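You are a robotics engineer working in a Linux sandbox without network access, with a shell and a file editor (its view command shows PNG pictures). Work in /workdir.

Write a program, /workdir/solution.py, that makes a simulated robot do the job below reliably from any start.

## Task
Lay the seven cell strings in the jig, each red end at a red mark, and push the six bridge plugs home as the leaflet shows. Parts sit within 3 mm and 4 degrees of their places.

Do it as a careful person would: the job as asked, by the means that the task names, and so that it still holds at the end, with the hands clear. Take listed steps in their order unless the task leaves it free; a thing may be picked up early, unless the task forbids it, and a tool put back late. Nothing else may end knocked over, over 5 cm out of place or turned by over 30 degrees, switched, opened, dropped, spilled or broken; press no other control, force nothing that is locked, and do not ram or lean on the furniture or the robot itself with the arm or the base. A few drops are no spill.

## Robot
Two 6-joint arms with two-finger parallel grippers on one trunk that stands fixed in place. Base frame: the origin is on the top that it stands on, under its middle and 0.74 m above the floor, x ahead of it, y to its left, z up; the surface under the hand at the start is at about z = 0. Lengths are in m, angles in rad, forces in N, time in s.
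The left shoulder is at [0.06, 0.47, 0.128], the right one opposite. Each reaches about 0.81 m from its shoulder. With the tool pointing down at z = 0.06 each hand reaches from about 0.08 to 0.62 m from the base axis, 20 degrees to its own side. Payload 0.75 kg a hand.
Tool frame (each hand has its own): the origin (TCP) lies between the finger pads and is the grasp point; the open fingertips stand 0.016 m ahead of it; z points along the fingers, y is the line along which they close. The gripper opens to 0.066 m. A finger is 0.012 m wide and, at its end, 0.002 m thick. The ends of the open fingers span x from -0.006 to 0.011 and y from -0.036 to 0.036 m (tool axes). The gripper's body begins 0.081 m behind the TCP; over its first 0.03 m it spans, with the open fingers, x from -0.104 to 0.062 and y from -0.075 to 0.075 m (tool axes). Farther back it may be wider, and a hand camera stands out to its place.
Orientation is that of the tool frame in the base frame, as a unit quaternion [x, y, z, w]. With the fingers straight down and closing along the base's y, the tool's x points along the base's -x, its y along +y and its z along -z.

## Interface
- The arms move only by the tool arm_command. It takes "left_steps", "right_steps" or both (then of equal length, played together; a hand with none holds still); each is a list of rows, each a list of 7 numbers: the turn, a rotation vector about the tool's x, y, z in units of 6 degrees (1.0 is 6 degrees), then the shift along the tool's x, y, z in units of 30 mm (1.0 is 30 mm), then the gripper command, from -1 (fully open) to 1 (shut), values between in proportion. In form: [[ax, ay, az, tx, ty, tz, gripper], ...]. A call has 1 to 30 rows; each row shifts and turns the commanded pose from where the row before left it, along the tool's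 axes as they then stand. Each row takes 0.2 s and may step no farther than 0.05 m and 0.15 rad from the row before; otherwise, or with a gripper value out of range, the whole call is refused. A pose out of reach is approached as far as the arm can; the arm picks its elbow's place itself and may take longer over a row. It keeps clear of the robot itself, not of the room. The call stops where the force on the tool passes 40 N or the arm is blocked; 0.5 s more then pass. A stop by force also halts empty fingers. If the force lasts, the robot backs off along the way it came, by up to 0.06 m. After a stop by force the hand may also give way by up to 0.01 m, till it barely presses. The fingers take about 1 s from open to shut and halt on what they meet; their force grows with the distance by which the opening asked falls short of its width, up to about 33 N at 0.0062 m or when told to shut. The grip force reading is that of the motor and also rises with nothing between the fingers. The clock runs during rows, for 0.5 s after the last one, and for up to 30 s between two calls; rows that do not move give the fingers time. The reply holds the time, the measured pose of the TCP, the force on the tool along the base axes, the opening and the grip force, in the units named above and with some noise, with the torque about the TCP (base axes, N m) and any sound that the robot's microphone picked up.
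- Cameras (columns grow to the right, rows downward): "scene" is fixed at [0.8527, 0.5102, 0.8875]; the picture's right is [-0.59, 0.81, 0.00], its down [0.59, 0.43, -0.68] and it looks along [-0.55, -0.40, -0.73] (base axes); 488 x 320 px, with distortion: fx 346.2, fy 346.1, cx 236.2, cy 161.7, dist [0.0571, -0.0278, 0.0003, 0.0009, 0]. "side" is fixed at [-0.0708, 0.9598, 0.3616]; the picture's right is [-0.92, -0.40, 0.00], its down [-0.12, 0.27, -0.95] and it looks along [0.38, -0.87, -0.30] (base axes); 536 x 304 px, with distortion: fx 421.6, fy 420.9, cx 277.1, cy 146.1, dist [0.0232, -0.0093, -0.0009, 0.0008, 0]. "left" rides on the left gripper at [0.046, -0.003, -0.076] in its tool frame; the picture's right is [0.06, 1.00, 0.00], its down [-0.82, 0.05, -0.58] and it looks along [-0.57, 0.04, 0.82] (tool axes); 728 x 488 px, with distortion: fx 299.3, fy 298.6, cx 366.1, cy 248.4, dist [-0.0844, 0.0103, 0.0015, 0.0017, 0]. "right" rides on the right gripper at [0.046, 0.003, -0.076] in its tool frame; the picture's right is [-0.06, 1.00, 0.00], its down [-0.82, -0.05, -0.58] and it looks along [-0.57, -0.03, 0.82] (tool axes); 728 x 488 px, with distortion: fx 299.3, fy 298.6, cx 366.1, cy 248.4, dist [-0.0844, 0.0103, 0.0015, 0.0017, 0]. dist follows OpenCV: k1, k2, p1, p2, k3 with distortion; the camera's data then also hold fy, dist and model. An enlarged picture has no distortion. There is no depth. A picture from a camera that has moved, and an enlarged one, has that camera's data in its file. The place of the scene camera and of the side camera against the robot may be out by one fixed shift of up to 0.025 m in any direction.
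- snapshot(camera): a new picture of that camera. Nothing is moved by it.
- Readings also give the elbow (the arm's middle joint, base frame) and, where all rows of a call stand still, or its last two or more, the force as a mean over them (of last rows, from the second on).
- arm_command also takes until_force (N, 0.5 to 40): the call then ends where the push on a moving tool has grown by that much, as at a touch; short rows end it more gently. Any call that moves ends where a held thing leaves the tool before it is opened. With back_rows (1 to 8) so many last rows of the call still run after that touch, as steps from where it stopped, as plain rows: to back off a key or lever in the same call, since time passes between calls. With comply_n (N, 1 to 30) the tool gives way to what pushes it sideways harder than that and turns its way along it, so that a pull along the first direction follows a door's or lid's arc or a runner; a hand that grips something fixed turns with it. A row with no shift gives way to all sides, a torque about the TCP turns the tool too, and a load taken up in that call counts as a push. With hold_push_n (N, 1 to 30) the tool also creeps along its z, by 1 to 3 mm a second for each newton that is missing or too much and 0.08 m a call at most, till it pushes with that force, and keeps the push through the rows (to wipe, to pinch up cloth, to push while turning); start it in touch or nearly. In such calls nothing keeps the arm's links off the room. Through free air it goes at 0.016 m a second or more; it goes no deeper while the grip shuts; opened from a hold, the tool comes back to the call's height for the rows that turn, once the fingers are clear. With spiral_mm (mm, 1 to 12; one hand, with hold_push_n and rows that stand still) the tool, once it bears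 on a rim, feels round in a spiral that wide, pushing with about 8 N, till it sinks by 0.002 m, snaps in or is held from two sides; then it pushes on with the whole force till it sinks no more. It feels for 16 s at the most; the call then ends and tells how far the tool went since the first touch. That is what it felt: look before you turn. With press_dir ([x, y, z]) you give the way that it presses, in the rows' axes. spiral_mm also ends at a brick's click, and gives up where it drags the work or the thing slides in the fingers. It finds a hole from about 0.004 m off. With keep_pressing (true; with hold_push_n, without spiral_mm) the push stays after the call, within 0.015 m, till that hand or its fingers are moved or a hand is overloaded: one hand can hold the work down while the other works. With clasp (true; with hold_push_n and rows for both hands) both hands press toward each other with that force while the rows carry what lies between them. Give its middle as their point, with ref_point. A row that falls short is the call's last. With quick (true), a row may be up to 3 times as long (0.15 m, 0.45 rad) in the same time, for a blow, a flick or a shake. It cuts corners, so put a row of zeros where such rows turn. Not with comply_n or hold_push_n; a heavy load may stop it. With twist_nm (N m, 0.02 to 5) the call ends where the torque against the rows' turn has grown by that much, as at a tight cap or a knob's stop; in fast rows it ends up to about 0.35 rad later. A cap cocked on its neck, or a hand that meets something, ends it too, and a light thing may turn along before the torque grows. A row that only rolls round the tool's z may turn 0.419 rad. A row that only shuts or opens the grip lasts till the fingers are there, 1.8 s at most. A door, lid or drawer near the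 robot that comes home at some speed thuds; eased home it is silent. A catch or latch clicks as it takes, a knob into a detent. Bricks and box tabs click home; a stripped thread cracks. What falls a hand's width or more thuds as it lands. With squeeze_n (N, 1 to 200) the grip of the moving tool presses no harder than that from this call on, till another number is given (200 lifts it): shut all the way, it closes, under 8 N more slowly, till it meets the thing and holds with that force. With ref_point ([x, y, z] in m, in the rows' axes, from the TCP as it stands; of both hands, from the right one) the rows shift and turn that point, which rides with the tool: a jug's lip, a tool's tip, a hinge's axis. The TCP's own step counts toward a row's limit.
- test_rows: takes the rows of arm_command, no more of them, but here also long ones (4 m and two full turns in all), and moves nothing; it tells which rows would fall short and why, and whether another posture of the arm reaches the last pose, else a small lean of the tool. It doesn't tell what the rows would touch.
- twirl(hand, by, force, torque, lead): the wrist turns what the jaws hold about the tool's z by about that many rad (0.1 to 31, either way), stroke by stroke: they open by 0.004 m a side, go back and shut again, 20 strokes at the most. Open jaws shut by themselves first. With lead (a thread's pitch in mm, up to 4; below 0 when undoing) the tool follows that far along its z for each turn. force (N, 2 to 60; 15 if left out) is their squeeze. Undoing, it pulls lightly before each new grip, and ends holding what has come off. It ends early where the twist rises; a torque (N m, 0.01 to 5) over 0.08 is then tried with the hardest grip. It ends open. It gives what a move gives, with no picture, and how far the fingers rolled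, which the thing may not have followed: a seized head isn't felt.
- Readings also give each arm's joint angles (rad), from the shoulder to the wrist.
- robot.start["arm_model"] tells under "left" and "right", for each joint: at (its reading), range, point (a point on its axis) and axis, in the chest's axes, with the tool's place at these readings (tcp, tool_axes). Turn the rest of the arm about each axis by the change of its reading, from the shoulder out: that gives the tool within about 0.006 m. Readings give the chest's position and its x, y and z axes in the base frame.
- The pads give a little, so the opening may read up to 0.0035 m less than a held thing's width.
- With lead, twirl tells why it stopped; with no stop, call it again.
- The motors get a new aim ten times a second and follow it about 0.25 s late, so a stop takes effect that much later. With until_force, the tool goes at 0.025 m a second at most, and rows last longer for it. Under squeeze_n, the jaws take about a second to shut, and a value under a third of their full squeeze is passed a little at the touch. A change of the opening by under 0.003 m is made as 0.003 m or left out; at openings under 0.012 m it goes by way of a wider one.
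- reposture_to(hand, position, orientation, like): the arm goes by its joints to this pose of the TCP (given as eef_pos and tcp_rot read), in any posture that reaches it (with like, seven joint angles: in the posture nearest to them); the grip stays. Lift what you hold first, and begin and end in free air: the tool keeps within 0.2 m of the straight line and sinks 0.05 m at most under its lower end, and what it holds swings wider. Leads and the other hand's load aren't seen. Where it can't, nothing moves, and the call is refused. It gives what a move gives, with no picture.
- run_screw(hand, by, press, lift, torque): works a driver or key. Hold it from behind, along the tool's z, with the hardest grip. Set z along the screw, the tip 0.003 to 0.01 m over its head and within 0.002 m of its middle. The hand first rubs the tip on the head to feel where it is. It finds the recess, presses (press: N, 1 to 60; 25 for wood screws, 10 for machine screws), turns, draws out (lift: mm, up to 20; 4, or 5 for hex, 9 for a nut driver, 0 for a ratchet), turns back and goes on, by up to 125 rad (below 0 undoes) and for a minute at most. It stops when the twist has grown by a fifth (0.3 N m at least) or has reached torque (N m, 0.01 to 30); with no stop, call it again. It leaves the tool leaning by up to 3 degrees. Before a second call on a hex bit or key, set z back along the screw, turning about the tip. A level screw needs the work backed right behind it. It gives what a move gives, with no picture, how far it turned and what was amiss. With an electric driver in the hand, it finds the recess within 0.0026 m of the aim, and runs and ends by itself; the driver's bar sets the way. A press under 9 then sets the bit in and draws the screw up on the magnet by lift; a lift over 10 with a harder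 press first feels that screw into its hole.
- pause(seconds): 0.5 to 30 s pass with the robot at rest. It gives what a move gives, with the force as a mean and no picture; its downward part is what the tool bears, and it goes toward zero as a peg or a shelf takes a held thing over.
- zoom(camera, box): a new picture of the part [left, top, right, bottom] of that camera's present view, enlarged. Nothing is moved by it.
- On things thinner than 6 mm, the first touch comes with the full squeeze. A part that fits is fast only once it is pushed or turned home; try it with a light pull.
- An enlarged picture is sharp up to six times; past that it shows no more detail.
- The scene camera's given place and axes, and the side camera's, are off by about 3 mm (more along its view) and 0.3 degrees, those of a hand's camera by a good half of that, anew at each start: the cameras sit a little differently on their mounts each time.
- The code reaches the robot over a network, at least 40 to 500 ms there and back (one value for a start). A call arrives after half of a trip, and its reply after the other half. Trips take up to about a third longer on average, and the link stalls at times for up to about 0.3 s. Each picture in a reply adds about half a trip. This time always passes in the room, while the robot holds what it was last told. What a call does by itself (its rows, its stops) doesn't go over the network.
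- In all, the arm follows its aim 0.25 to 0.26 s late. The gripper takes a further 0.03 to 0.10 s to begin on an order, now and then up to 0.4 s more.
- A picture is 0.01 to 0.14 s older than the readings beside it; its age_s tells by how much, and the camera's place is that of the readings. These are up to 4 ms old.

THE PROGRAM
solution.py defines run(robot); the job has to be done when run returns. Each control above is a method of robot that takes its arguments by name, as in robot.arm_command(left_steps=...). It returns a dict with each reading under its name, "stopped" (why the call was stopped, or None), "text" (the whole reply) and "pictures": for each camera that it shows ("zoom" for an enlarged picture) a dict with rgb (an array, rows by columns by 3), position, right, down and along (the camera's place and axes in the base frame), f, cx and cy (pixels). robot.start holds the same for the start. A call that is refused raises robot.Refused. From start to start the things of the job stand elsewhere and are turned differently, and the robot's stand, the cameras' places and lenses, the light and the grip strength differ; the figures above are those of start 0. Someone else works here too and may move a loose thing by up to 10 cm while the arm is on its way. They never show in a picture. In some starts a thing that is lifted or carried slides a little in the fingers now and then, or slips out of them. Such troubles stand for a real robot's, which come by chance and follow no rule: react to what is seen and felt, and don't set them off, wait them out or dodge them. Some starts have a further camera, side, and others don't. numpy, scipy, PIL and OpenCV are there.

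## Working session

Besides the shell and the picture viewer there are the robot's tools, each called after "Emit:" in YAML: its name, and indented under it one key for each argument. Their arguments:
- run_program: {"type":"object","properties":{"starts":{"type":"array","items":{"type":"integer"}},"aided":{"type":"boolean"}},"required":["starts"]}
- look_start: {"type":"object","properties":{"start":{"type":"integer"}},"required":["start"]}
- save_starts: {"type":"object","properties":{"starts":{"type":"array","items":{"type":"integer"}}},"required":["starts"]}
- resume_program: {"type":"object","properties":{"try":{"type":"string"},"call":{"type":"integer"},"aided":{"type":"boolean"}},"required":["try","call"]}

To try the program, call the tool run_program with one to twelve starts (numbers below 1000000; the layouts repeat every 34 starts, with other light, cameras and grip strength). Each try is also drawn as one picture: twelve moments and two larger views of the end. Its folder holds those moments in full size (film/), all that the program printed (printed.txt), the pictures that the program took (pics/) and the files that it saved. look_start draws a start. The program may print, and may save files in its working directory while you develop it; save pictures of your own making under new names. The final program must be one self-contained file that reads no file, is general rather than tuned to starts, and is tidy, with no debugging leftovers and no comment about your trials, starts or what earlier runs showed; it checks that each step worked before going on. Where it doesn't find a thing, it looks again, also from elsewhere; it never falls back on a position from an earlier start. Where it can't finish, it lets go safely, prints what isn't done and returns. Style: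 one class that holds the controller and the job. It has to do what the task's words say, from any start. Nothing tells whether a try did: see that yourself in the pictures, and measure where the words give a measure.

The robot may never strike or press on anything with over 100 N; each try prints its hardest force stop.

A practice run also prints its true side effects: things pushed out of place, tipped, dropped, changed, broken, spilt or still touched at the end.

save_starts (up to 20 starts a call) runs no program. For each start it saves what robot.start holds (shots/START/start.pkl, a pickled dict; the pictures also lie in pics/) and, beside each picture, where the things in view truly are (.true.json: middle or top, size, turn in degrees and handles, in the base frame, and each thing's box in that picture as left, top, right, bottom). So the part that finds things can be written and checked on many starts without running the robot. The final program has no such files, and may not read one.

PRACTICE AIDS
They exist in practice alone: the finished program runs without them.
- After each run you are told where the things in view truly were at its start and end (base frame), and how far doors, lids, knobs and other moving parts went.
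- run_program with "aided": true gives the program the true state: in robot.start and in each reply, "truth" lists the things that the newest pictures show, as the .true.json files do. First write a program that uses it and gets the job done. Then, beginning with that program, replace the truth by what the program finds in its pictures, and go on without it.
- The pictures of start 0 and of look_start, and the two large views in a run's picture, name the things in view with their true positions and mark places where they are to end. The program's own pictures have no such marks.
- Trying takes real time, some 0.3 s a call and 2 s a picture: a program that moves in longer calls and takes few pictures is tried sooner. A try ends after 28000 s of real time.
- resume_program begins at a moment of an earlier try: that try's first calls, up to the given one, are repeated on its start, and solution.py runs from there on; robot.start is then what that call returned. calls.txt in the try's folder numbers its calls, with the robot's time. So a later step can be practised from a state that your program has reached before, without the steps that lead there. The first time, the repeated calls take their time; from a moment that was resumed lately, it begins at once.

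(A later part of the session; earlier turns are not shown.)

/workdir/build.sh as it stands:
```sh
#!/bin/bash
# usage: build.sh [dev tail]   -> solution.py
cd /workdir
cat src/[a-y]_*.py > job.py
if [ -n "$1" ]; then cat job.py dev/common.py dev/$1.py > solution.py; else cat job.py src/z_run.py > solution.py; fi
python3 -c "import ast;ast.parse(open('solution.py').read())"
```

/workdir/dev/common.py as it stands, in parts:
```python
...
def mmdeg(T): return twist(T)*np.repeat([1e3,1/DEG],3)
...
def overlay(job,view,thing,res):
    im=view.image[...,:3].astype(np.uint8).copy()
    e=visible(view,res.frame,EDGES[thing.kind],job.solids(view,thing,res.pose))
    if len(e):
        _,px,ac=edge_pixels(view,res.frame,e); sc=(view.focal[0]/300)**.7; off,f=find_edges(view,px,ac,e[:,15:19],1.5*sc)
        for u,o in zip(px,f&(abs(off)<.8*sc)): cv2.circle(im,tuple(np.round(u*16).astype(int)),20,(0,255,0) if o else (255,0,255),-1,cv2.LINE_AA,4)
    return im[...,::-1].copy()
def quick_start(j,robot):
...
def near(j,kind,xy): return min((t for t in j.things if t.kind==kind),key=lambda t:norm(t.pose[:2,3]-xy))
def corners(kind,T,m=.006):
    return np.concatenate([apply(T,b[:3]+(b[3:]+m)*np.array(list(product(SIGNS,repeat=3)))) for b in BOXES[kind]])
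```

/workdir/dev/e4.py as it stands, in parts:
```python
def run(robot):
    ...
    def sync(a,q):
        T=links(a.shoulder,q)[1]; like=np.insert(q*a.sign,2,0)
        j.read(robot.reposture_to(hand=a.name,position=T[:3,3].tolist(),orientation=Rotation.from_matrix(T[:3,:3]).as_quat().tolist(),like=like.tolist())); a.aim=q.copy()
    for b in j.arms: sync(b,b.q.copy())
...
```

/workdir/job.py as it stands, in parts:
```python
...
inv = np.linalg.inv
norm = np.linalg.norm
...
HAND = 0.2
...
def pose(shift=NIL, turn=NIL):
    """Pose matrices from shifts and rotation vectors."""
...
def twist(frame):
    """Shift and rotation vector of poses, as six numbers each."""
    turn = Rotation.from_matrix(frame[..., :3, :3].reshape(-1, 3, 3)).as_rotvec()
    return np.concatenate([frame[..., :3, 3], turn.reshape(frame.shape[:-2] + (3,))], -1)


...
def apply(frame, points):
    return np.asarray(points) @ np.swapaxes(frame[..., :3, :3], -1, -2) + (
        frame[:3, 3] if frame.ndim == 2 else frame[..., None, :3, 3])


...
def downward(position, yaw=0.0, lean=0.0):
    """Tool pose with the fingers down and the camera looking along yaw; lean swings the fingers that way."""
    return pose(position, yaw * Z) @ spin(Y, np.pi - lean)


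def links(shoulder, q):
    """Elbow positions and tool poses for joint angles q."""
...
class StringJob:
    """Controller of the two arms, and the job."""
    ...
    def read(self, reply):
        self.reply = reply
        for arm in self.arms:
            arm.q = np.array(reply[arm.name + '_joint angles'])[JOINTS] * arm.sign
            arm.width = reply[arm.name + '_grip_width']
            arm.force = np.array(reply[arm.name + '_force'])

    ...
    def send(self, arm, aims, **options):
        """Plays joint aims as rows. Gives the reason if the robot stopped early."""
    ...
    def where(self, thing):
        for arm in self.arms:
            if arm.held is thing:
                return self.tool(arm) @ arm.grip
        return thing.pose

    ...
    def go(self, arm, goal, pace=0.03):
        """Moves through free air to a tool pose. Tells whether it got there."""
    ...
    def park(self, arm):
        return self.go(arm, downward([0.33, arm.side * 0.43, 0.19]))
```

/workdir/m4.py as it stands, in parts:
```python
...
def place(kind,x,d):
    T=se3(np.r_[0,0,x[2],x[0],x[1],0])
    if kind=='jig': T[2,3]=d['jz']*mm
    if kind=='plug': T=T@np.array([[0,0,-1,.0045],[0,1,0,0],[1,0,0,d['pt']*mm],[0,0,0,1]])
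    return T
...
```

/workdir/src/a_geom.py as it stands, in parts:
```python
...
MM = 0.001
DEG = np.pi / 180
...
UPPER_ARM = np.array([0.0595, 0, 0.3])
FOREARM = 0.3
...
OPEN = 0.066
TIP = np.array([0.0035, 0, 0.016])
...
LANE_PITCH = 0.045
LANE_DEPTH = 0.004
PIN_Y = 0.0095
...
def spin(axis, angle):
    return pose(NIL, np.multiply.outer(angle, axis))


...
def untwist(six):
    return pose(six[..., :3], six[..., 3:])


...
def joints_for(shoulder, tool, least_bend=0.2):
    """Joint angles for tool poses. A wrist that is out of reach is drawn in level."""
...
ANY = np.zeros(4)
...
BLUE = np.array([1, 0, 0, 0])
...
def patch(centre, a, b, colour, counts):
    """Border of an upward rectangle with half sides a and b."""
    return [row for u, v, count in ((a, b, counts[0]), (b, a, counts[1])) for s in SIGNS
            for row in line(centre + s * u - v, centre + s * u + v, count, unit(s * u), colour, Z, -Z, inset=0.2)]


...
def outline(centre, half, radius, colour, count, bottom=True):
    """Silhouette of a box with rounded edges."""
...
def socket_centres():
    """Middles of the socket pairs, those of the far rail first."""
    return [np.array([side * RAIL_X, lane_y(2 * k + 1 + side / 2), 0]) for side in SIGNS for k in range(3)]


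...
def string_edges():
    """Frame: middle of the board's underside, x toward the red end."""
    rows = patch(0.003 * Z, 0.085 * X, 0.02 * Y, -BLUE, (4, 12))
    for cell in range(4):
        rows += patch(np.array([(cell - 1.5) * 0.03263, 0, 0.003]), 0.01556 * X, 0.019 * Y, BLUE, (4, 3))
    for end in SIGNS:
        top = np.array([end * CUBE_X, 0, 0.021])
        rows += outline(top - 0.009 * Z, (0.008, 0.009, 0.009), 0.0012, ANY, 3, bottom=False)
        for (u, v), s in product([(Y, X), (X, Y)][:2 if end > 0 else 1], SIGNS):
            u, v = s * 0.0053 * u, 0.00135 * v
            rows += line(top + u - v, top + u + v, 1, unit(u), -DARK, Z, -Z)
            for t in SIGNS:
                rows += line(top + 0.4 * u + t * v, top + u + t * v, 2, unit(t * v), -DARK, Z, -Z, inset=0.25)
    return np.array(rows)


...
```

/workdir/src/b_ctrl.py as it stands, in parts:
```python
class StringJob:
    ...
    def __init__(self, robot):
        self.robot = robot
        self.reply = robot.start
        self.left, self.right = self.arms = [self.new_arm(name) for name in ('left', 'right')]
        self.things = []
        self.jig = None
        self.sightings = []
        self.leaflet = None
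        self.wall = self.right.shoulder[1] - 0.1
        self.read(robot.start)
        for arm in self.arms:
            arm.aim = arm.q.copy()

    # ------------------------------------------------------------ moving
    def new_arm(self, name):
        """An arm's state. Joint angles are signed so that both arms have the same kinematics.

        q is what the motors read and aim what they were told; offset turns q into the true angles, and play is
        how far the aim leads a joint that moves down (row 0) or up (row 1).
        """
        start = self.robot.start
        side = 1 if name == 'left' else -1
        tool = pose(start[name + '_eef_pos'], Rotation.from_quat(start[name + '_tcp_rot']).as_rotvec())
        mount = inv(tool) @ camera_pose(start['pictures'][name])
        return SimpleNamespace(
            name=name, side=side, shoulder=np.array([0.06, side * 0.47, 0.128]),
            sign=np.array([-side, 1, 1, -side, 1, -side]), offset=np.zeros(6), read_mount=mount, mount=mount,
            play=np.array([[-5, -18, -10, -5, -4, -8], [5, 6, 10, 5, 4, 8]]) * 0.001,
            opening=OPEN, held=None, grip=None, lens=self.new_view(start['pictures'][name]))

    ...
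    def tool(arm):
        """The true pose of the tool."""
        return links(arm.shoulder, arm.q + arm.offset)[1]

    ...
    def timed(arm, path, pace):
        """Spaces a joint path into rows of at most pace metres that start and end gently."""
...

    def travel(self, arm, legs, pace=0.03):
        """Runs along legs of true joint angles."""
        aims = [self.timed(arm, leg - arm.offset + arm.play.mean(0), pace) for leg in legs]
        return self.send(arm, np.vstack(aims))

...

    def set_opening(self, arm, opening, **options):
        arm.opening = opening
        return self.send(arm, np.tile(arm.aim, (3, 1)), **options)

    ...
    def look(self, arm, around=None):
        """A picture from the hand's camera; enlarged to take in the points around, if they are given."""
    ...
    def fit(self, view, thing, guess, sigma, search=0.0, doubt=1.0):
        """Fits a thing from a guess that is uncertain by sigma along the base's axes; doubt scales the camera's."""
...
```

```bash
cd /workdir && cat > t_play.py <<'EOF'
from job import *
exec(open('dev/common.py').read())
np.set_printoptions(precision=1)
for s in range(4):
    L=pickle.load(open(f'runs/011_start{s}/log.pkl','rb'))
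    for h in('left','right'):
        R=[l for l in L if l[0]==h]; print(s,h); res=[];res1=[];creep=[];gain=[]
        for i in range(0,len(R),18):
            B=R[i:i+18]; big=[b for b in B if b[4]==0][1:]; sm=[b for b in B if b[4]==1][1:]
            d=np.array([np.sign(b[2]-b[1]) for b in big]); lead=np.array([b[3]-b[2] for b in big])*1e3; l1=np.array([b[3]-b[2] for b in sm])*1e3
            up=(lead*(d>0)).sum(0)/np.maximum((d>0).sum(0),1); lo=(lead*(d<0)).sum(0)/np.maximum((d<0).sum(0),1)
            res+=list(np.where(d==0,np.nan,lead-np.where(d>0,up,lo))); res1+=list(np.where(d==0,np.nan,d*(l1-np.where(d>0,up,lo)))); creep+=[abs(b[2]-b[1])*1e3 for b in B if b[4]==2]
            E,T=links(np.zeros(3),B[0][2]); W=apply(T,-HAND*Z)
            if s<2 or h=='right': print('  r %.2f %.2f %.2f'%(np.sign(B[0][2][1]+.2)*norm(E[:2]),norm(W[:2]),norm(T[:2,3])),'mid',(up+lo)/2,'half',(up-lo)/2)
        print('  sd',np.nanstd(res,0),'small: mean',np.nanmean(res1,0),'sd',np.nanstd(res1,0),'creep',np.mean(creep,0))
EOF
python3 t_play.py
```

```text
0 left
  r 0.13 0.42 0.41 mid [ -0.6 -16.   -8.3   2.3   0.6  -1.1] half [ 4.2 12.2  6.   0.7  3.3  3.4]
  r 0.26 0.56 0.55 mid [ -0.9 -27.4  -1.4   1.3  -6.8  -1.8] half [ 3.9 14.8  5.8  2.7  2.   6.2]
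  r -0.01 0.27 0.26 mid [ -1.  -12.6  -4.9   1.4  -0.   -3.2] half [5.3 7.2 7.7 1.4 3.  4.1]
  r 0.14 0.39 0.46 mid [ -2.7 -16.6  -7.3   5.9   4.7  -5.1] half [ 4.6 11.3  6.7  2.5  3.6  5.3]
  r 0.21 0.50 0.38 mid [ -1.5 -17.  -10.8   0.5   2.4  -7. ] half [ 5.  13.2  7.8  2.   3.7  5.4]
  r 0.19 0.45 0.39 mid [ -0.5 -17.5  -6.5  -6.8  -2.7  -2.5] half [ 4.5 13.   8.6  3.3  2.   5.8]
  sd [1.7 2.7 4.6 1.9 3.  2.2] small: mean [ 0.4 -1.3 -1.6  0.3  0.  -0.3] sd [1.6 2.5 4.2 2.6 3.3 2.5] creep [0.5 1.6 1.1 0.2 0.3 0.6]
0 right
  r 0.13 0.42 0.41 mid [  0.5 -17.9  -9.2  -2.    0.5   0.9] half [ 5.2 12.7  8.8  3.7  3.5  4.4]
  r 0.26 0.56 0.55 mid [  0.7 -20.8 -16.   -2.3   3.1   1.1] half [ 4.9 13.2  5.4  2.   0.5  4.8]
  r -0.01 0.27 0.26 mid [  0.3  -7.  -10.3  -1.2  -3.5   0.8] half [4.5 8.  7.5 1.8 2.8 6.3]
  r 0.14 0.39 0.46 mid [  0.6 -17.   -9.5  -8.4   0.6   1.6] half [ 4.1 10.4  8.4  1.7  2.3  4.2]
  r 0.21 0.50 0.38 mid [ -0.4 -20.2  -9.9  -0.8   0.8  -1.9] half [ 4.6 13.7  8.6  2.3  3.3  5.5]
  r 0.18 0.45 0.40 mid [ -1.  -13.8 -13.1   4.8   6.7  -2.7] half [ 6.  11.7  9.   3.3  1.2  6.5]
  sd [1.5 2.6 5.6 1.9 3.3 2.9] small: mean [ 0.2 -0.1 -0.8  0.2  0.9 -0.1] sd [2.2 2.6 4.5 3.2 3.7 3.2] creep [0.7 0.6 1.2 0.3 0.  0.4]
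1 left
  r 0.13 0.42 0.41 mid [ -0.8 -17.8  -9.4   2.   -0.8  -1.4] half [ 5.5 10.3  6.9  1.7  0.4  5.7]
  r 0.26 0.56 0.55 mid [ -1.3 -23.9  -3.8   1.8  -0.2  -1.2] half [ 5.  14.6  4.6  3.5  3.1  6.9]
  r -0.01 0.27 0.26 mid [ -2.7 -11.   -7.7   2.5  -1.1  -5.3] half [6.6 9.3 7.9 2.5 1.5 5.5]
  r 0.14 0.39 0.46 mid [ -2.  -15.6  -7.9   7.1   6.3  -3.6] half [ 5.6 10.3  7.   3.7  1.   7.5]
  r 0.21 0.49 0.38 mid [ -0.9 -17.5  -9.7   0.4   2.6  -4.8] half [ 5.3 12.7  5.2  3.3  2.8  4.8]
  r 0.18 0.45 0.39 mid [ -0.4 -18.4  -6.4  -5.1  -0.9  -1.2] half [ 5.1 11.6  8.8  4.1  2.8  5.8]
  sd [1.6 2.  3.7 2.  2.8 2. ] small: mean [-0.4  0.5 -0.2 -1.3  1.3 -0.6] sd [1.8 1.9 3.6 3.2 3.3 3. ] creep [0.9 1.5 2.2 0.7 0.3 0.5]
1 right
  r 0.13 0.42 0.41 mid [ -0.4 -17.2 -10.1  -3.3  -2.6   2.6] half [ 5.4 13.   6.9  1.7  2.9  5.8]
  r 0.26 0.56 0.55 mid [  0.9 -22.9 -16.5  -3.4   0.7   1. ] half [ 5.7 13.6  5.4  2.9  1.2  8.3]
  r -0.01 0.27 0.26 mid [  2.3  -8.5 -10.   -1.6  -0.8   3.3] half [5.1 8.5 6.2 2.6 3.1 4.8]
  r 0.14 0.39 0.45 mid [  2.1 -15.5 -10.1  -7.7   1.8   3.1] half [ 4.6 10.9  6.5  1.3  1.5  1. ]
  r 0.21 0.50 0.38 mid [  0.7 -20.2  -7.8  -2.7   0.3   0.4] half [ 5.5 12.5  6.3  3.5  2.1  5.5]
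  r 0.19 0.45 0.40 mid [  1.4 -18.9  -9.    4.    1.1  -0.5] half [ 4.9 12.8  7.1  2.5  2.8  5.9]
  sd [1.7 1.6 3.7 2.3 2.2 2.4] small: mean [ 0.  -0.3 -0.4  0.2 -0.  -0.5] sd [1.7 2.4 4.1 2.8 3.1 3.1] creep [0.3 1.3 0.9 0.1 0.2 0.3]
2 left
  sd [1.2 2.4 4.6 1.7 2.4 2.1] small: mean [ 0.1  0.  -0.5  0.6  0.6 -0.6] sd [1.6 2.6 4.4 2.4 3.3 2.7] creep [0.6 1.4 1.3 0.8 0.8 0.6]
2 right
  r 0.13 0.41 0.41 mid [ -0.3 -16.5 -11.5  -0.8   1.2   0.9] half [ 6.  11.4  6.5  2.5  1.7  5.4]
  r 0.26 0.56 0.55 mid [  1.9 -20.2 -15.2  -1.4   1.1   0.5] half [ 5.4 16.2  5.7  3.1  4.5  6.8]
  r -0.01 0.27 0.26 mid [ 3.6 -7.4 -9.5 -0.5 -5.1  4.4] half [5.8 7.7 9.  2.5 2.7 5.7]
  r 0.14 0.39 0.46 mid [  2.1 -11.1 -15.6  -6.3   4.9   2.3] half [ 4.6 11.2  9.7  3.2  2.3  3.5]
  r 0.21 0.49 0.38 mid [  2.  -15.7 -13.   -2.4   4.3  -0.2] half [ 5.5 15.   7.8  2.4  3.5  6.2]
  r 0.18 0.45 0.39 mid [  1.5 -14.4 -12.3   6.    2.4   1. ] half [ 6.2 13.6  5.9  2.5  3.1  7.4]
  sd [1.6 2.2 4.1 2.3 2.6 1.9] small: mean [ 0.1 -0.1 -0.5 -0.4 -0.4 -0. ] sd [2.  2.4 4.2 2.6 3.4 3.2] creep [0.8 1.8 2.2 0.3 1.2 0.2]
3 left
  sd [1.3 2.3 5.2 2.3 2.6 3. ] small: mean [-0.  -0.6 -0.9  0.1  0.2 -1.7] sd [2.1 2.2 3.7 2.4 2.4 3.4] creep [0.7 0.9 0.9 0.9 0.4 0.2]
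3 right
  r 0.13 0.42 0.41 mid [ -0.1 -16.4 -13.   -0.1   0.9   2. ] half [ 6.1 11.2  5.   3.1  1.1  4.7]
  r 0.26 0.56 0.55 mid [  0.7 -17.6 -21.3  -1.7   7.9   1.3] half [ 5.9 16.6  7.1  2.7  5.7  5.3]
  r -0.01 0.27 0.26 mid [  3.8  -8.1 -12.   -2.1  -0.2   5.2] half [6.3 5.7 5.2 2.9 2.2 3.9]
  r 0.14 0.39 0.45 mid [  1.4 -13.  -13.6  -5.6   2.9   0.7] half [ 6.3 11.1  6.7  2.8  2.   5.4]
  r 0.21 0.49 0.38 mid [  1.1 -18.1 -12.2  -1.6   3.7   0.1] half [ 6.4 14.6  5.   2.5  4.4  4.8]
  r 0.18 0.45 0.40 mid [  1.7 -13.7 -14.    5.3   6.7   2.7] half [ 6.7 11.6  6.1  3.5  3.2  5.7]
  sd [1.6 2.2 3.5 2.  1.7 2.8] small: mean [-0.4 -0.6  0.  -0.4 -0.4 -0.8] sd [2.1 2.3 4.1 3.3 3.3 2.7] creep [0.6 1.1 1.  0.6 0.5 0.5]
```

```bash
cd /workdir && cat > t_play2.py <<'EOF'
from job import *
exec(open('dev/common.py').read())
np.set_printoptions(precision=1)
I=lambda x:np.round(x*1e3).astype(int)
L=pickle.load(open(f'runs/011_start0/log.pkl','rb')); R=[l for l in L if l[0]=='right']
for i in(0,54):
  B=R[i:i+18]; c=B[0][3]; prev=c
  for b in B: print(b[4],'daim',I(b[3]-prev),'dq',I(b[2]-b[1]),'lead',I(b[3]-b[2])); prev=b[3]
res=[]
for s in range(4):
    L=pickle.load(open(f'runs/011_start{s}/log.pkl','rb'))
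    for i in range(0,len(L),18):
        B=L[i:i+18]; big=[b for b in B if b[4]==0][1:]
        d=np.array([np.sign(b[2]-b[1]) for b in big]); lead=np.array([b[3]-b[2] for b in big])*1e3
        up=(lead*(d>0)).sum(0)/np.maximum((d>0).sum(0),1); lo=(lead*(d<0)).sum(0)/np.maximum((d<0).sum(0),1)
        res.append(lead-np.where(d>0,up,lo))
res=np.array(res); print(np.corrcoef(res.reshape(-1,6).T)); print(res.mean(0)); print(res.std(0))
EOF
python3 t_play2.py
```

```text
0 daim [0 0 0 0 0 0] dq [ 18  23 -25  15  17  21] lead [  7  -3 -21  -2   2   7]
1 daim [ 4  2 -4  2  4  4] dq [5 1 0 0 0 5] lead [  6  -2 -25   0   6   6]
0 daim [-34 -47  44 -32 -34 -44] dq [-24 -19  16 -26 -23 -36] lead [ -4 -30   3  -6  -5  -2]
1 daim [-4 -4  2 -6 -5 -5] dq [-4 -5  3 -7 -3  0] lead [ -4 -30   2  -5  -6  -7]
0 daim [ 34  49 -42  36  35  45] dq [ 23  23 -15  30  21  31] lead [  7  -3 -25   1   7   7]
1 daim [ 6  4 -2  5  4  5] dq [  7  10 -11   3  14   3] lead [  6  -9 -16   3  -2   9]
0 daim [-36 -49  42 -35 -34 -45] dq [-26 -30  26 -24 -33 -34] lead [ -4 -28   0  -8  -4  -2]
1 daim [-4 -5  6 -3 -3 -4] dq [-4 -5  9 -5 -7  0] lead [ -4 -28  -3  -6   1  -6]
2 daim [0 0 0 0 0 0] dq [ 0 -2  2 -2  0  0] lead [ -4 -26  -5  -4   1  -6]
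0 daim [34 50 -6  3 33 44] dq [24 32  0  0 31 34] lead [  6  -8 -11  -1   2   4]
1 daim [ 5  4  4 -3  5  3] dq [7 0 0 0 2 6] lead [ 4 -4 -7 -4  5  1]
0 daim [-35 -49 -44  33 -35 -43] dq [-27 -19 -40  28 -30 -39] lead [ -4 -34 -11   1   0  -3]
1 daim [-3 -5 -4  4 -6 -2] dq [  0 -11  -2   3  -3  -1] lead [ -7 -29 -13   2  -2  -4]
0 daim [ 33  50  44 -34  36  42] dq [ 22  26  35 -29  31  33] lead [ 4 -4 -4 -3  2  5]
1 daim [ 5  3  3 -5  3  3] dq [ 4  4  2 -2  5  3] lead [ 5 -5 -3 -6  1  5]
0 daim [-35 -48 -43  35 -33 -43] dq [-23 -23 -28  26 -29 -31] lead [ -7 -30 -18   3  -4  -7]
1 daim [-6 -3 -4  2 -3 -6] dq [-7 -7 -7  5 -6 -9] lead [ -6 -26 -15   0   0  -4]
2 daim [0 0 0 0 0 0] dq [0 0 0 0 0 0] lead [ -6 -26 -15   0   0  -4]
0 daim [0 0 0 0 0 0] dq [ 21  21 -12   8  14  26] lead [  4  -9 -19  -1   6   2]
1 daim [ 5  4 -5  4  4  3] dq [ 7  0 -4  4  9  3] lead [  2  -5 -20  -1   0   2]
0 daim [-35 -49  45 -34 -34 -43] dq [-26 -24  21 -21 -30 -36] lead [ -7 -30   4 -14  -3  -5]
1 daim [-3 -5  5 -3 -6 -5] dq [ -2  -6   9 -11  -5  -2] lead [ -8 -29   0  -6  -4  -8]
0 daim [ 33  50 -45  33  36  45] dq [ 21  27 -28  33  31  28] lead [  4  -6 -17  -6   1   9]
1 daim [ 4  5 -4  4  3  3] dq [ 3  3 -2  0 -1  7] lead [  5  -4 -19  -2   5   4]
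0 daim [-34 -50  44 -34 -33 -43] dq [-24 -28  25 -24 -27 -37] lead [ -5 -26   0 -12  -1  -1]
1 daim [-5 -5  5 -3 -4 -4] dq [-7 -3  3 -9 -7 -5] lead [ -3 -28   2  -6   1   0]
2 daim [0 0 0 0 0 0] dq [-2  0  2  0  0  0] lead [ -1 -28   0  -6   1   0]
0 daim [35 50 -5  3 34 44] dq [30 29  2  6 35 35] lead [ 4 -7 -7 -9  1  9]
1 daim [ 6  4  3 -6  6  2] dq [ 5  2  0 -4  7  3] lead [  5  -5  -4 -10  -1   8]
0 daim [-36 -49 -43  36 -36 -42] dq [-30 -26 -28  30 -36 -29] lead [ -1 -28 -19  -5   0  -5]
1 daim [-3 -5 -5  4 -3 -2] dq [ 0 -4 -5  1  0 -6] lead [ -4 -28 -19  -1  -3  -2]
0 daim [ 33  50  45 -34  33  42] dq [ 23  28  29 -31  22  41] lead [ 6 -7 -3 -5  8  0]
1 daim [ 4  5  3 -2  4  3] dq [5 4 4 0 9 3] lead [ 5 -6 -4 -7  3  0]
0 daim [-34 -50 -43  32 -34 -43] dq [-28 -30 -28  33 -30 -44] lead [ -1 -26 -19  -8  -1   1]
1 daim [-2 -5 -5  4 -3 -3] dq [ 0 -2 -9  2  0 -3] lead [ -3 -29 -15  -6  -5   1]
2 daim [0 0 0 0 0 0] dq [ 0 -1 -2  0  0  0] lead [ -3 -28 -13  -6  -5   1]
[[ 1.   0.   0.1 -0.3  0.   0.4]
 [ 0.   1.  -0.4 -0.   0.6  0.1]
 [ 0.1 -0.4  1.  -0.1 -0.5  0. ]
 [-0.3 -0.  -0.1  1.  -0.  -0.2]
 [ 0.   0.6 -0.5 -0.   1.   0.1]
 [ 0.4  0.1  0.  -0.2  0.1  1. ]]
[[ 0.1 -0.4  2.4 -0.9 -0.6 -0.6]
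 [-0.1  0.7 -2.6  0.4  1.   0.4]
 [ 0.5 -0.1  2.8 -0.7 -0.7 -0.1]
 [ 0.1 -0.1 -3.6  1.4 -0.1  0.4]
 [-0.3 -0.1  1.4  0.5  0.4  0.4]
 [ 0.  -0.6 -0.2  0.4 -0.9 -0.8]
 [-0.2  0.6  0.7 -0.1  0.8  0.3]]
[[1.4 2.1 2.7 1.8 1.9 2.6]
 [1.4 1.9 3.8 1.7 2.6 2.2]
 [1.6 2.5 3.9 2.  2.7 2.3]
 [1.5 2.1 6.1 3.2 2.2 2.3]
 [1.7 2.5 3.4 1.8 3.1 2.6]
 [1.3 2.2 3.7 1.7 2.3 2.4]
 [1.6 2.1 2.7 1.7 2.7 2.5]]
```

```bash
cd /workdir && cat > dev/e5.py <<'EOF'
def run(robot):
    j=StringJob(robot); a=j.right; I=lambda x:np.round(x*1e3).astype(int); np.set_printoptions(precision=1)
    def sync(a,q):
        T=links(a.shoulder,q)[1]; like=np.insert(q*a.sign,2,0)
        j.read(robot.reposture_to(hand=a.name,position=T[:3,3].tolist(),orientation=Rotation.from_matrix(T[:3,:3]).as_quat().tolist(),like=like.tolist())); a.aim=q.copy()
    for b in j.arms: sync(b,b.q.copy())
    j.leaflet=(pose([.4,.1,0]),.3); j.park(j.left); j.go(a,downward([.25,-.1,.12])); log={}
    def trial(tag,f,n=14):
        o=[]
        for k in range(n):
            f(k); o.append(np.r_[a.aim-a.q,a.q,a.force,j.reply['right_ft_torque'],twist(inv(links(a.shoulder,a.aim)[1])@links(a.shoulder,a.q)[1])])
        o=np.array(o); log[tag]=o; print(tag,'lead sd',1e3*o[2:,:6].std(0),'dq sd',1e3*np.diff(o[1:,6:12],axis=0).std(0),'F sd',o[2:,12:15].std(0),'cart sd',o[2:,18:].std(0)*1e3)
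    d=np.ones(6)*[1,1,1,1,-1,1]
    step=lambda s,n,**k:j.send(a,np.linspace(a.aim,a.aim+s*d,n+1)[1:],**k)
    step(.03,4); trial('zero1',lambda k:step(0,1))
    step(.01,4); trial('zero5',lambda k:step(0,5))
    step(.01,4); trial('tiny1',lambda k:step(1e-5,1))
    step(.01,4); trial('.5mrad',lambda k:step(5e-4,1))
    d=-d;step(.04,4); trial('3mrad 1',lambda k:step(.003,1))
    trial('3mrad 6',lambda k:step(.003,6))
    d=-d;step(.04,4); trial('3mrad 1+3still',lambda k:j.send(a,np.tile(a.aim+.003*d,(4,1))))
    d=-d;step(.04,4); trial('3mrad until',lambda k:step(.003,2,until_force=30))
    def rs(k): sync(a,a.aim+.003*d)
    d=-d;step(.04,4); trial('reposture',rs)
    pickle.dump(log,open('log.pkl','wb'))
EOF
./build.sh e5
```

```text
(no output)
```

Emit:
run_program:
  starts: [1]

```text
start 1: the program ran to its end; ended at 200 s after 138 calls; force stops 0; side effects: none; picture: runs/012_start1/film.png
truly, at the start (base frame, m): short cell string middle [0.323, 0.459, 0.011], turned 88.0 degrees; short cell string middle [0.314, 0.376, 0.011], turned 96.0 degrees; short cell string middle [0.235, 0.296, 0.011], turned 88.0 degrees; short cell string middle [0.194, 0.222, 0.011], turned -87.0 degrees; short cell string middle [0.279, -0.216, 0.011], turned 96.0 degrees; short cell string middle [0.262, -0.32, 0.011], turned -96.0 degrees; short cell string middle [0.262, -0.488, 0.011], turned -141.0 degrees; bridge plug middle [0.422, -0.277, 0.027], turned -89.0 degrees; bridge plug middle [0.566, -0.222, 0.006], turned -86.0 degrees; bridge plug middle [0.423, -0.339, 0.027], turned -89.0 degrees; bridge plug middle [0.494, -0.189, 0.006], turned -131.0 degrees; bridge plug middle [0.425, -0.401, 0.027], turned -89.0 degrees; bridge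 plug middle [0.606, -0.293, 0.006], turned 167.0 degrees; leaflet middle [0.57, 0.183, 0.133], turned -89.0 degrees; bridge plug holder middle [0.445, -0.339, 0.011], turned -89.0 degrees
truly, at the end (base frame, m): short cell string middle [0.323, 0.459, 0.011], turned 88.0 degrees; short cell string middle [0.314, 0.376, 0.011], turned 96.0 degrees; short cell string middle [0.235, 0.296, 0.011], turned 88.0 degrees; short cell string middle [0.194, 0.222, 0.011], turned -87.0 degrees; short cell string middle [0.279, -0.216, 0.011], turned 96.0 degrees; short cell string middle [0.262, -0.32, 0.011], turned -96.0 degrees; short cell string middle [0.262, -0.488, 0.011], turned -141.0 degrees; bridge plug middle [0.422, -0.277, 0.027], turned -89.0 degrees; bridge plug middle [0.566, -0.222, 0.006], turned -86.0 degrees; bridge plug middle [0.423, -0.339, 0.027], turned -89.0 degrees; bridge plug middle [0.494, -0.189, 0.006], turned -131.0 degrees; bridge plug middle [0.425, -0.401, 0.027], turned -89.0 degrees; bridge plug middle [0.606, -0.293, 0.006], turned 167.0 degrees; bridge plug holder middle [0.445, -0.339, 0.011], turned -89.0 degrees; leaflet middle [0.57, 0.183, 0.133], turned -89.0 degrees
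zero1 lead sd [0.9 0.7 1.  0.  0.  0.9] dq sd [0.6 0.6 0.7 0.  0.  0.6] F sd [0.4 0.6 0.6] cart sd [0.5 0.2 0.5 1.4 0.6 0. ]
zero5 lead sd [0.9 1.  1.  1.  0.  0. ] dq sd [0.6 0.7 0.6 0.6 0.  0. ] F sd [0.5 0.5 0.7] cart sd [0.5 0.2 0.7 1.4 1.6 0.7]
tiny1 lead sd [0.9 0.4 0.9 0.  0.  0. ] dq sd [0.6 0.3 0.6 0.  0.  0. ] F sd [0.3 0.5 0.5] cart sd [0.4 0.2 0.4 1.1 0.4 0.9]
.5mrad lead sd [1.  1.4 1.  1.5 2.4 0.9] dq sd [0.8 1.2 1.5 1.4 2.2 0.8] F sd [1.  2.3 0.6] cart sd [0.4 0.3 0.4 2.1 2.5 0.8]
3mrad 1 lead sd [1.5 2.3 3.2 1.7 3.1 2.1] dq sd [2.6 2.9 2.3 2.1 3.2 2.9] F sd [1.3 1.8 1. ] cart sd [0.7 0.3 0.8 2.6 2.2 2. ]
3mrad 6 lead sd [1.7 2.7 1.9 2.3 3.6 2.1] dq sd [1.4 2.4 2.  3.8 3.5 2.6] F sd [1.1 1.8 1. ] cart sd [0.7 1.2 1.2 4.1 2.7 1.9]
3mrad 1+3still lead sd [1.  1.2 1.1 1.8 1.3 2.7] dq sd [1.8 1.8 1.3 3.2 1.5 3.1] F sd [0.7 0.9 0.8] cart sd [0.5 0.3 0.5 1.6 2.1 2.5]
3mrad until lead sd [1.7 2.  2.  2.  2.1 2.2] dq sd [2.1 2.8 1.6 2.8 3.2 2.4] F sd [1.1 1.6 1. ] cart sd [0.5 0.5 0.8 2.9 2.  1.7]
reposture lead sd [1.6 1.9 1.4 2.  1.4 3.1] dq sd [1.9 2.4 2.2 2.7 2.5 2.6] F sd [0.9 1.3 0.5] cart sd [0.5 0.2 0.9 2.1 2.1 2.5]
```

```bash
cd /workdir && python3 -c "
import pickle,numpy as np
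np.set_printoptions(precision=1,suppress=True,linewidth=200)
L=pickle.load(open('runs/012_start1/log.pkl','rb'))
for k in ('.5mrad','3mrad 1','3mrad 1+3still'):
    o=L[k]; print(k)
    for r in o: print(np.round((r[6:12]-o[0,6:12])*1e3).astype(int),np.round(r[:6]*1e3).astype(int),r[12:15],r[15:18]*10,r[18:]*1e3)
"
```

```text
.5mrad
[0 0 0 0 0 0] [ 3 -6 -6  3  6  7] [2.2 1.  2.7] [-1.1 -0.4  1.6] [-1.6 -1.4  3.9  6.1 -0.1 -4.3]
[0 0 2 0 0 0] [ 4 -5 -7  3  5  8] [1.6 0.5 3.2] [-1.2 -0.2  1.1] [-1.6 -2.   4.1  7.7  0.1 -4.4]
[ 0  0  7  0 -4  0] [  4  -5 -12   4   9   8] [1.1 1.9 3.2] [-1.3 -0.4  1.3] [-1.7 -2.8  5.2  8.3 -0.2 -4.3]
[ 0  0  7  0 -4  0] [  5  -4 -11   4   8   9] [1.1 1.9 2.4] [-1.2  0.   1.3] [-2.  -2.8  4.8  8.  -0.8 -4.6]
[0 4 7 5 1 0] [  5  -8 -11   0   3   9] [-0.9 -3.6  1.5] [ 0.7 -0.7  0.2] [-1.1 -3.6  6.1 14.   6.5 -2.8]
[0 4 7 5 1 0] [  6  -7 -10   0   2  10] [-0.8 -1.1  1.5] [-0.6  0.4  0.6] [-1.4 -3.6  5.7 13.7  5.9 -3. ]
[0 6 7 5 0 0] [  6  -9 -10   1   3  10] [ 0.2 -3.6  1.8] [-0.6  0.5  0.9] [-1.7 -3.5  6.2 14.3  5.7 -3.1]
[0 6 7 5 0 0] [ 7 -8 -9  1  2 11] [-0.3 -3.2  2.4] [-0.9  0.7  0.9] [-2.  -3.6  5.8 14.   5.1 -3.4]
[ 1  6  7  5 -2  0] [ 6 -8 -9  2  4 11] [1.5 2.2 1.1] [-0.8  0.3  0.8] [-2.1 -3.1  5.5 11.9  3.6 -4.6]
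[ 1  6  9  5 -5  2] [  7  -7 -10   2   6  10] [2.6 2.2 2.4] [-0.7  0.7  1.1] [-2.4 -3.2  5.7 10.7  2.6 -2.7]
[ 1  6  9  5 -5  2] [  7  -7 -10   3   6  10] [1.2 1.7 2.3] [-0.4  0.4  1.2] [-2.7 -3.2  5.4 10.4  2.  -3. ]
[ 3  6 11  5 -5  4] [  6  -6 -11   3   5   9] [ 0.1 -1.4  2.9] [-1.1  0.6  1.3] [-2.  -3.5  5.6 12.1  2.1 -3.1]
[ 5  6 11  5 -7  4] [  4  -6 -11   4   7   9] [1.  0.8 3.2] [-0.7  0.4  1.2] [-1.7 -2.9  5.3 10.1  0.6 -5.3]
[ 5  6 13  5 -9  5] [  5  -5 -12   4   8   9] [1.5 2.4 2.2] [-0.5  0.   1.4] [-2.  -3.2  5.5  9.8 -0.1 -4.4]
3mrad 1
[0 0 0 0 0 0] [ -6 -25 -18   1   0  -5] [ 0.1  2.4 -4. ] [-0.8  0.9 -1.4] [ 4.4 -4.5 15.6 39.8 17.3 -0.4]
[-3  0 -7  0  3 -2] [ -6 -28 -14  -2   0  -6] [-0.7  0.4 -4.9] [ 0.9  0.2 -1.8] [ 4.5 -3.2 15.7 37.6 19.6  1.5]
[-10  -3 -10  -4   7  -9] [ -2 -28 -14  -1  -1  -2] [ 2.2  4.5 -4. ] [-0.5  1.3 -0.5] [ 3.  -4.1 15.7 38.7 19.5  1. ]
[-10  -5 -12  -6   8  -9] [ -5 -29 -15  -2   1  -5] [-1.1  0.3 -4.8] [ 1.1  0.3 -1.4] [ 4.3 -3.3 16.4 38.3 20.4  1.2]
[-15  -5 -16  -6  14 -12] [ -3 -32 -14  -5  -2  -5] [-0.8  1.5 -4.2] [ 1.   0.4 -1.5] [ 4.2 -3.7 17.3 41.4 25.3  4.1]
[-17 -14 -17 -11  12 -21] [ -4 -26 -16  -3   3   1] [ 0.6  4.8 -3.3] [-0.1  0.7 -1.4] [ 4.1 -3.1 15.5 34.  19.9 -3.7]
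[-19 -16 -17 -11  17 -23] [ -5 -27 -19  -6   1   0] [-0.5  0.8 -4.6] [ 1.1 -0.1 -1.4] [ 5.6 -3.8 16.7 38.  25.2 -2.9]
[-24 -23 -19 -16  15 -25] [ -3 -23 -20  -4   6  -1] [ 1.4  2.9 -1.7] [-0.6  0.9 -1.3] [ 4.2 -3.5 15.4 31.6 20.1 -0.7]
[-27 -23 -19 -16  17 -28] [ -3 -26 -23  -7   7  -1] [-1.5  0.5 -5.1] [ 1.1  0.4 -1.3] [ 5.1 -3.9 17.5 34.7 25.   0.2]
[-33 -26 -24 -20  22 -33] [  0 -26 -21  -6   5   1] [ 1.1  2.9 -3.1] [-0.9  1.1 -0.8] [ 3.8 -4.3 16.9 35.  24.4  0.7]
[-33 -31 -24 -26  22 -33] [ -3 -24 -24  -3   8  -2] [ 1.1  2.9 -3.8] [ 1.2  0.4 -0.1] [ 4.5 -4.1 16.9 34.4 21.  -0.4]
[-34 -31 -31 -28  31 -33] [ -5 -27 -20  -4   2  -5] [-1.4 -0.4 -4.2] [ 1.3  0.5 -1.2] [ 5.5 -3.6 17.  38.4 24.2  0.8]
[-41 -37 -37 -30  36 -40] [ -1 -24 -17  -5   0  -1] [ 1.6  4.1 -2.3] [ 0.   0.5 -1.3] [ 3.9 -3.8 15.  34.3 23.5  1. ]
[-41 -38 -38 -35  38 -42] [ -4 -26 -19  -3   1  -2] [-1.4 -0.1 -4.7] [ 1.   0.5 -0.5] [ 4.9 -3.7 16.3 37.7 23.3 -1.8]
3mrad 1+3still
[0 0 0 0 0 0] [  3 -16  -5   5  12   4] [ 1.3 -1.2  3.7] [-1.1  0.   1.6] [-2.1 -0.2  8.4 10.5  0.1 -2.8]
[ 2  3  4  7 -2  1] [  4 -16  -6   1  11   6] [-0.7 -2.5  1.2] [ 0.6 -0.9  0.7] [-1.6 -0.5  8.6 10.5  4.4 -2.6]
[ 7  5  7  7 -7  3] [  2 -15  -6   4  13   7] [1.4 0.7 3.5] [-1.4 -0.3  1.2] [-1.6  0.   8.2  9.2  0.4 -6.4]
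[11 10 11 14 -9  7] [  1 -17  -7   0  12   6] [-0.2 -2.1  1.5] [ 0.5 -0.9 -0.1] [-0.3  0.1  9.3 10.9  5.6 -5.2]
[ 13  12  11  14 -12   8] [  2 -16  -4   3  12   8] [1.1 0.3 2.9] [-1.5 -0.1  1.6] [-1.6  0.4  8.1  8.7  1.2 -7. ]
[ 14  16  14  19 -14  15] [  4 -17  -4   1  11   4] [ 0.5 -1.   2.4] [ 0.1 -0.9  1.8] [-1.9 -0.   8.5  9.6  3.7 -0.3]
[ 20  16  18  19 -18  21] [  1 -14  -5   4  12   1] [1.1 0.4 2.4] [-1.1 -0.2  1.3] [-1.3  0.2  7.5  8.3 -0.2 -1.2]
[ 21  21  21  26 -19  22] [  3 -16  -5   0  10   3] [-0.5 -1.   1.1] [ 0.7 -0.9  0.7] [-1.2 -0.2  8.3 10.1  4.9  0.1]
[ 25  24  23  26 -23  24] [  2 -16  -4   3  11   4] [1.6 1.1 2.8] [-1.1 -0.2  1.1] [-1.5  0.1  8.   9.6  1.4 -2.8]
[ 27  30  27  33 -26  26] [  3 -19  -5  -1  11   5] [-0.8 -0.8  2.2] [ 0.8 -1.   0.6] [-1.1 -0.1  9.5 11.5  6.6 -1.4]
[ 30  30  32  33 -30  26] [  3 -16  -7   2  12   8] [ 0.2 -0.3  2.7] [-1.5  0.   0.6] [-1.5 -0.6  8.8 11.   3.1 -5.3]
[ 34  33  34  40 -35  29] [  2 -16  -6  -2  14   8] [ 0.  -0.6  1.2] [ 0.4 -1.1  0.3] [-0.7  0.5  8.6  6.6  5.1 -5. ]
[ 35  35  37  40 -39  29] [  4 -15  -6   1  15  11] [0.5 0.  3.3] [-1.   0.5  1.3] [-2.1  0.1  8.1  6.1  1.7 -6.9]
[ 41  38  41  43 -39  40] [  1 -15  -7   1  12   3] [ 0.8 -1.4  1.2] [1.1 0.2 0.3] [-0.6 -0.2  8.4  9.8  3.3 -1.8]
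```

```bash
cd /workdir && python3 - <<'EOF'
s=open('src/a_geom.py').read()
s=s.replace("LANE_DEPTH = 0.004","LANE_DEPTH = 0.005")
s=s.replace("rows = patch(0.003 * Z, 0.085 * X, 0.02 * Y, -BLUE, (4, 12))","rows = outline(0.0015 * Z, (0.085, 0.02, 0.0015), 0.001, -BLUE, 8)")
s=s.replace("(cell - 1.5) * 0.03263, 0, 0.003]), 0.01556 * X, 0.019 * Y, BLUE, (4, 3))","(cell - 1.5) * 0.0327, 0, 0.003]), 0.0155 * X, 0.0184 * Y, BLUE, (5, 4))")
s=s.replace("(0.008, 0.009, 0.009), 0.0012, ANY, 3, bottom=False)","(0.0081, 0.009, 0.009), 0.002, ANY, 3, bottom=False)")
s=s.replace("s * 0.0053 * u, 0.00135 * v","s * 0.0051 * u, 0.00127 * v")
open('src/a_geom.py','w').write(s)
s=open('src/b_ctrl.py').read()
a=s.index("    def travel(self"); b=s.index("    def set_opening")
s=s[:a]+'''    def resync(self, arm):
        """Gives the arm an absolute aim where it stands; rows only ever shift the aim."""
        aim = arm.q + self.play(arm, arm.q)[0]
        frame = links(arm.shoulder, aim)[1]
        try:
            self.read(self.robot.reposture_to(
                hand=arm.name, position=frame[:3, 3].tolist(), like=np.insert(aim * arm.sign, 2, 0).tolist(),
                orientation=Rotation.from_matrix(frame[:3, :3]).as_quat().tolist()))
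        except self.robot.Refused:
            return
        arm.aim, arm.synced = aim, True

    @staticmethod
    def play(arm, q):
        """By how much the aim has to lead each joint against its sag, and by how much more against its friction."""
        radius = norm(UPPER_ARM) * np.sin(q[..., 1:2] + 0.2) + FOREARM * np.sin(q[..., 1:2] + q[..., 2:3])
        shoulder = np.eye(6)[1] * radius
        return (arm.bias + np.array([0, 0, -10, 0, 1, 0]) * 0.001 - 0.039 * shoulder,
                np.array([5.3, 1, 7, 2.5, 2.5, 5.5]) * 0.001 + 0.027 * shoulder)

    def travel(self, arm, legs, pace=0.03):
        """Runs along legs of true joint angles."""
        if not arm.synced:
            self.resync(arm)
        arm.bias *= 0.5
        path = np.vstack([self.timed(arm, leg - arm.offset, pace) for leg in legs])
        sag, friction = self.play(arm, path)
        return self.send(arm, path + sag + friction * np.tanh(np.diff(path, axis=0, prepend=arm.q[None]) / 0.003))

    def straight(self, arm, start, goal, count=12):
        """True joint angles along the straight line between two tool poses."""
        frames = start @ untwist(np.outer(np.linspace(0, 1, count), twist(inv(start) @ goal)))
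        return np.unwrap(joints_for(arm.shoulder, frames), axis=0)

    def glide(self, arm, goal, pace=0.008, learn=False, **options):
        """A slow, straight move in which each joint's aim leads by that joint's play."""
        path = self.timed(arm, self.straight(arm, self.tool(arm), goal) - arm.offset, pace)
        way = path[-1] - arm.q
        moving = abs(way) > 0.001
        sag, friction = self.play(arm, path[-1])
        lead = np.where(moving, sag + np.sign(way) * friction, (arm.aim - arm.q).clip(sag - friction, sag + friction))
        stopped = self.send(arm, np.vstack([path, path[-1]]) + lead, **options)
        if learn and not stopped:
            arm.bias = (arm.bias + 0.55 * moving * (path[-1] - arm.q)).clip(-0.02, 0.02)
        return stopped

    def settle(self, arm, goal, tolerance=0.0006, pace=0.008, tries=5):
        """Brings the tool to a pose in free air, learning the joints' sag on the way."""
        for _ in range(tries):
            miss = twist(inv(self.tool(arm)) @ goal)
            if norm(miss[:3]) < tolerance and norm(miss[3:]) < 8 * tolerance:
                break
            if self.glide(arm, goal, pace, learn=True):
                return False
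        return True

'''+s[b:]
s=s.replace("            play=np.array([[-5, -18, -10, -5, -4, -8], [5, 6, 10, 5, 4, 8]]) * 0.001,\n            opening=OPEN,","            bias=np.zeros(6), synced=False, opening=OPEN,")
s=s.replace("                arm.aim = arm.q.copy()\n                return","                arm.aim, arm.synced = arm.q.copy(), False\n                return")
s=s.replace("""offset turns q into the true angles, and play is
        how far the aim leads a joint that moves down (row 0) or up (row 1).""","""offset turns q into the true angles, and bias is
        the sag that has been learnt at the present place.""")
open('src/b_ctrl.py','w').write(s)
EOF
cat >> dev/common.py <<'EOF'
_n=[0]
def shot(j,v,*pairs):
    im=v.image[...,2::-1].astype(np.uint8)
    for t,r in pairs:
        o=overlay(j,v,t,r); im=np.where((o!=v.image[...,2::-1]).any(2)[...,None],o,im)
    _n[0]+=1; cv2.imwrite(f's{_n[0]}.png',im)
def sound(j): return ' '.join(l for l in j.reply['text'].split('\n') if not l.startswith(('left','right','time','chest')))
EOF
cat > dev/e6.py <<'EOF'
def run(robot):
    j=StringJob(robot); quick_start(j,robot); a=j.right; np.set_printoptions(precision=1)
    def rep(tag,G): print(tag,'miss',mmdeg(inv(G)@j.tool(a)),'F',a.force,'w',a.width,sound(j))
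    t=near(j,'plug',(.425,-.326)); truth=t.pose.copy()
    if t.pose[0,0]<0: t.pose=t.pose@spin(Z,np.pi); truth=t.pose.copy()
    g=downward([.002,0,.011],0,35*DEG)@pose(-TIP)
    j.set_opening(a,.048); print('go',j.go(a,t.pose@g@pose(-.035*Z)))
    v=j.look(a,corners('plug',t.pose,.012)); r=j.fit(v,t,t.pose,[.004,.004,.001,.01,.01,.05],.008); shot(j,v,(t,r)); print(r.share,r.count,mmdeg(inv(truth)@r.pose)); t.pose=r.pose
    G=t.pose@g; j.settle(a,G@pose(-.015*Z),.001); j.settle(a,G); rep('down',G)
    j.set_opening(a,0); rep('shut',G); a.held=t; a.grip=inv(j.tool(a))@t.pose
    for h in (.006,.012,.04): j.glide(a,pose(h*Z)@G,.008); rep('up',pose(h*Z)@G)
    def inhand(v):
        r=j.fit(v,t,j.where(t),[.002]*3+[.04]*3,.004); print('  in hand',round(r.share,2),r.count,mmdeg(inv(j.where(t))@r.pose)); a.grip=inv(j.tool(a))@r.pose; return r
    v=j.look(a,corners('plug',j.where(t))); shot(j,v,(t,inhand(v)))
    slot=pose(socket_centres()[0]); J=j.jig.pose
    print('go',j.go(a,pose(.035*Z)@J@slot@inv(a.grip)))
    def align():
        G=pose(.018*Z)@J@slot@inv(a.grip); j.settle(a,G)
        v=j.look(a,np.r_[corners('plug',j.where(t)),apply(J@slot,[[0,.04,0],[0,-.04,0],[-.015,0,0]])]); r=inhand(v)
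        rj=j.fit(v,j.jig,j.jig.pose,np.full(6,1e-4),.003); shot(j,v,(t,r),(j.jig,rj)); print('  jig',round(rj.share,2),rj.count,mmdeg(inv(j.jig.pose@slot)@rj.pose@slot)); return rj.pose
    def at(tag): print(tag,mmdeg(inv(J@slot)@j.where(t)@pose(-.015*Z)),'F',a.force,sound(j))
    for dx,dy in((3,0),(2,0),(0,2),(1.2,0),(0,0)):
        J=align(); S=J@slot@pose([dx*MM,dy*MM,0])
        j.settle(a,pose(.017*Z)@S@inv(a.grip),.0005); at(f'hover {dx} {dy}')
        for h in (12,9) if dx or dy else (12,9,6,3,0,-3,-6,-9,-12,-16):
            j.glide(a,pose(h*MM*Z)@S@inv(a.grip),.003); at(f'  h {h}')
        if dx or dy: j.glide(a,pose(.02*Z)@S@inv(a.grip),.004); at('  out')
    J=align.__call__ and J
    v=j.look(a,corners('plug',j.where(t),.015)); shot(j,v,(t,inhand(v)))
    j.glide(a,j.tool(a)); j.set_opening(a,.04); t.pose=j.where(t); a.held=None; j.glide(a,j.tool(a)@pose(-.04*Z))
    v=j.look(a,corners('plug',t.pose,.02)); r=j.fit(v,t,t.pose,[.002]*3+[.03]*3,.003); rj=j.fit(v,j.jig,j.jig.pose,np.full(6,1e-4),.003); shot(j,v,(t,r),(j.jig,rj))
    print('seated',r.share,mmdeg(inv(rj.pose@slot)@r.pose)); j.park(a)
EOF
./build.sh e6
```

```text
(no output)
```

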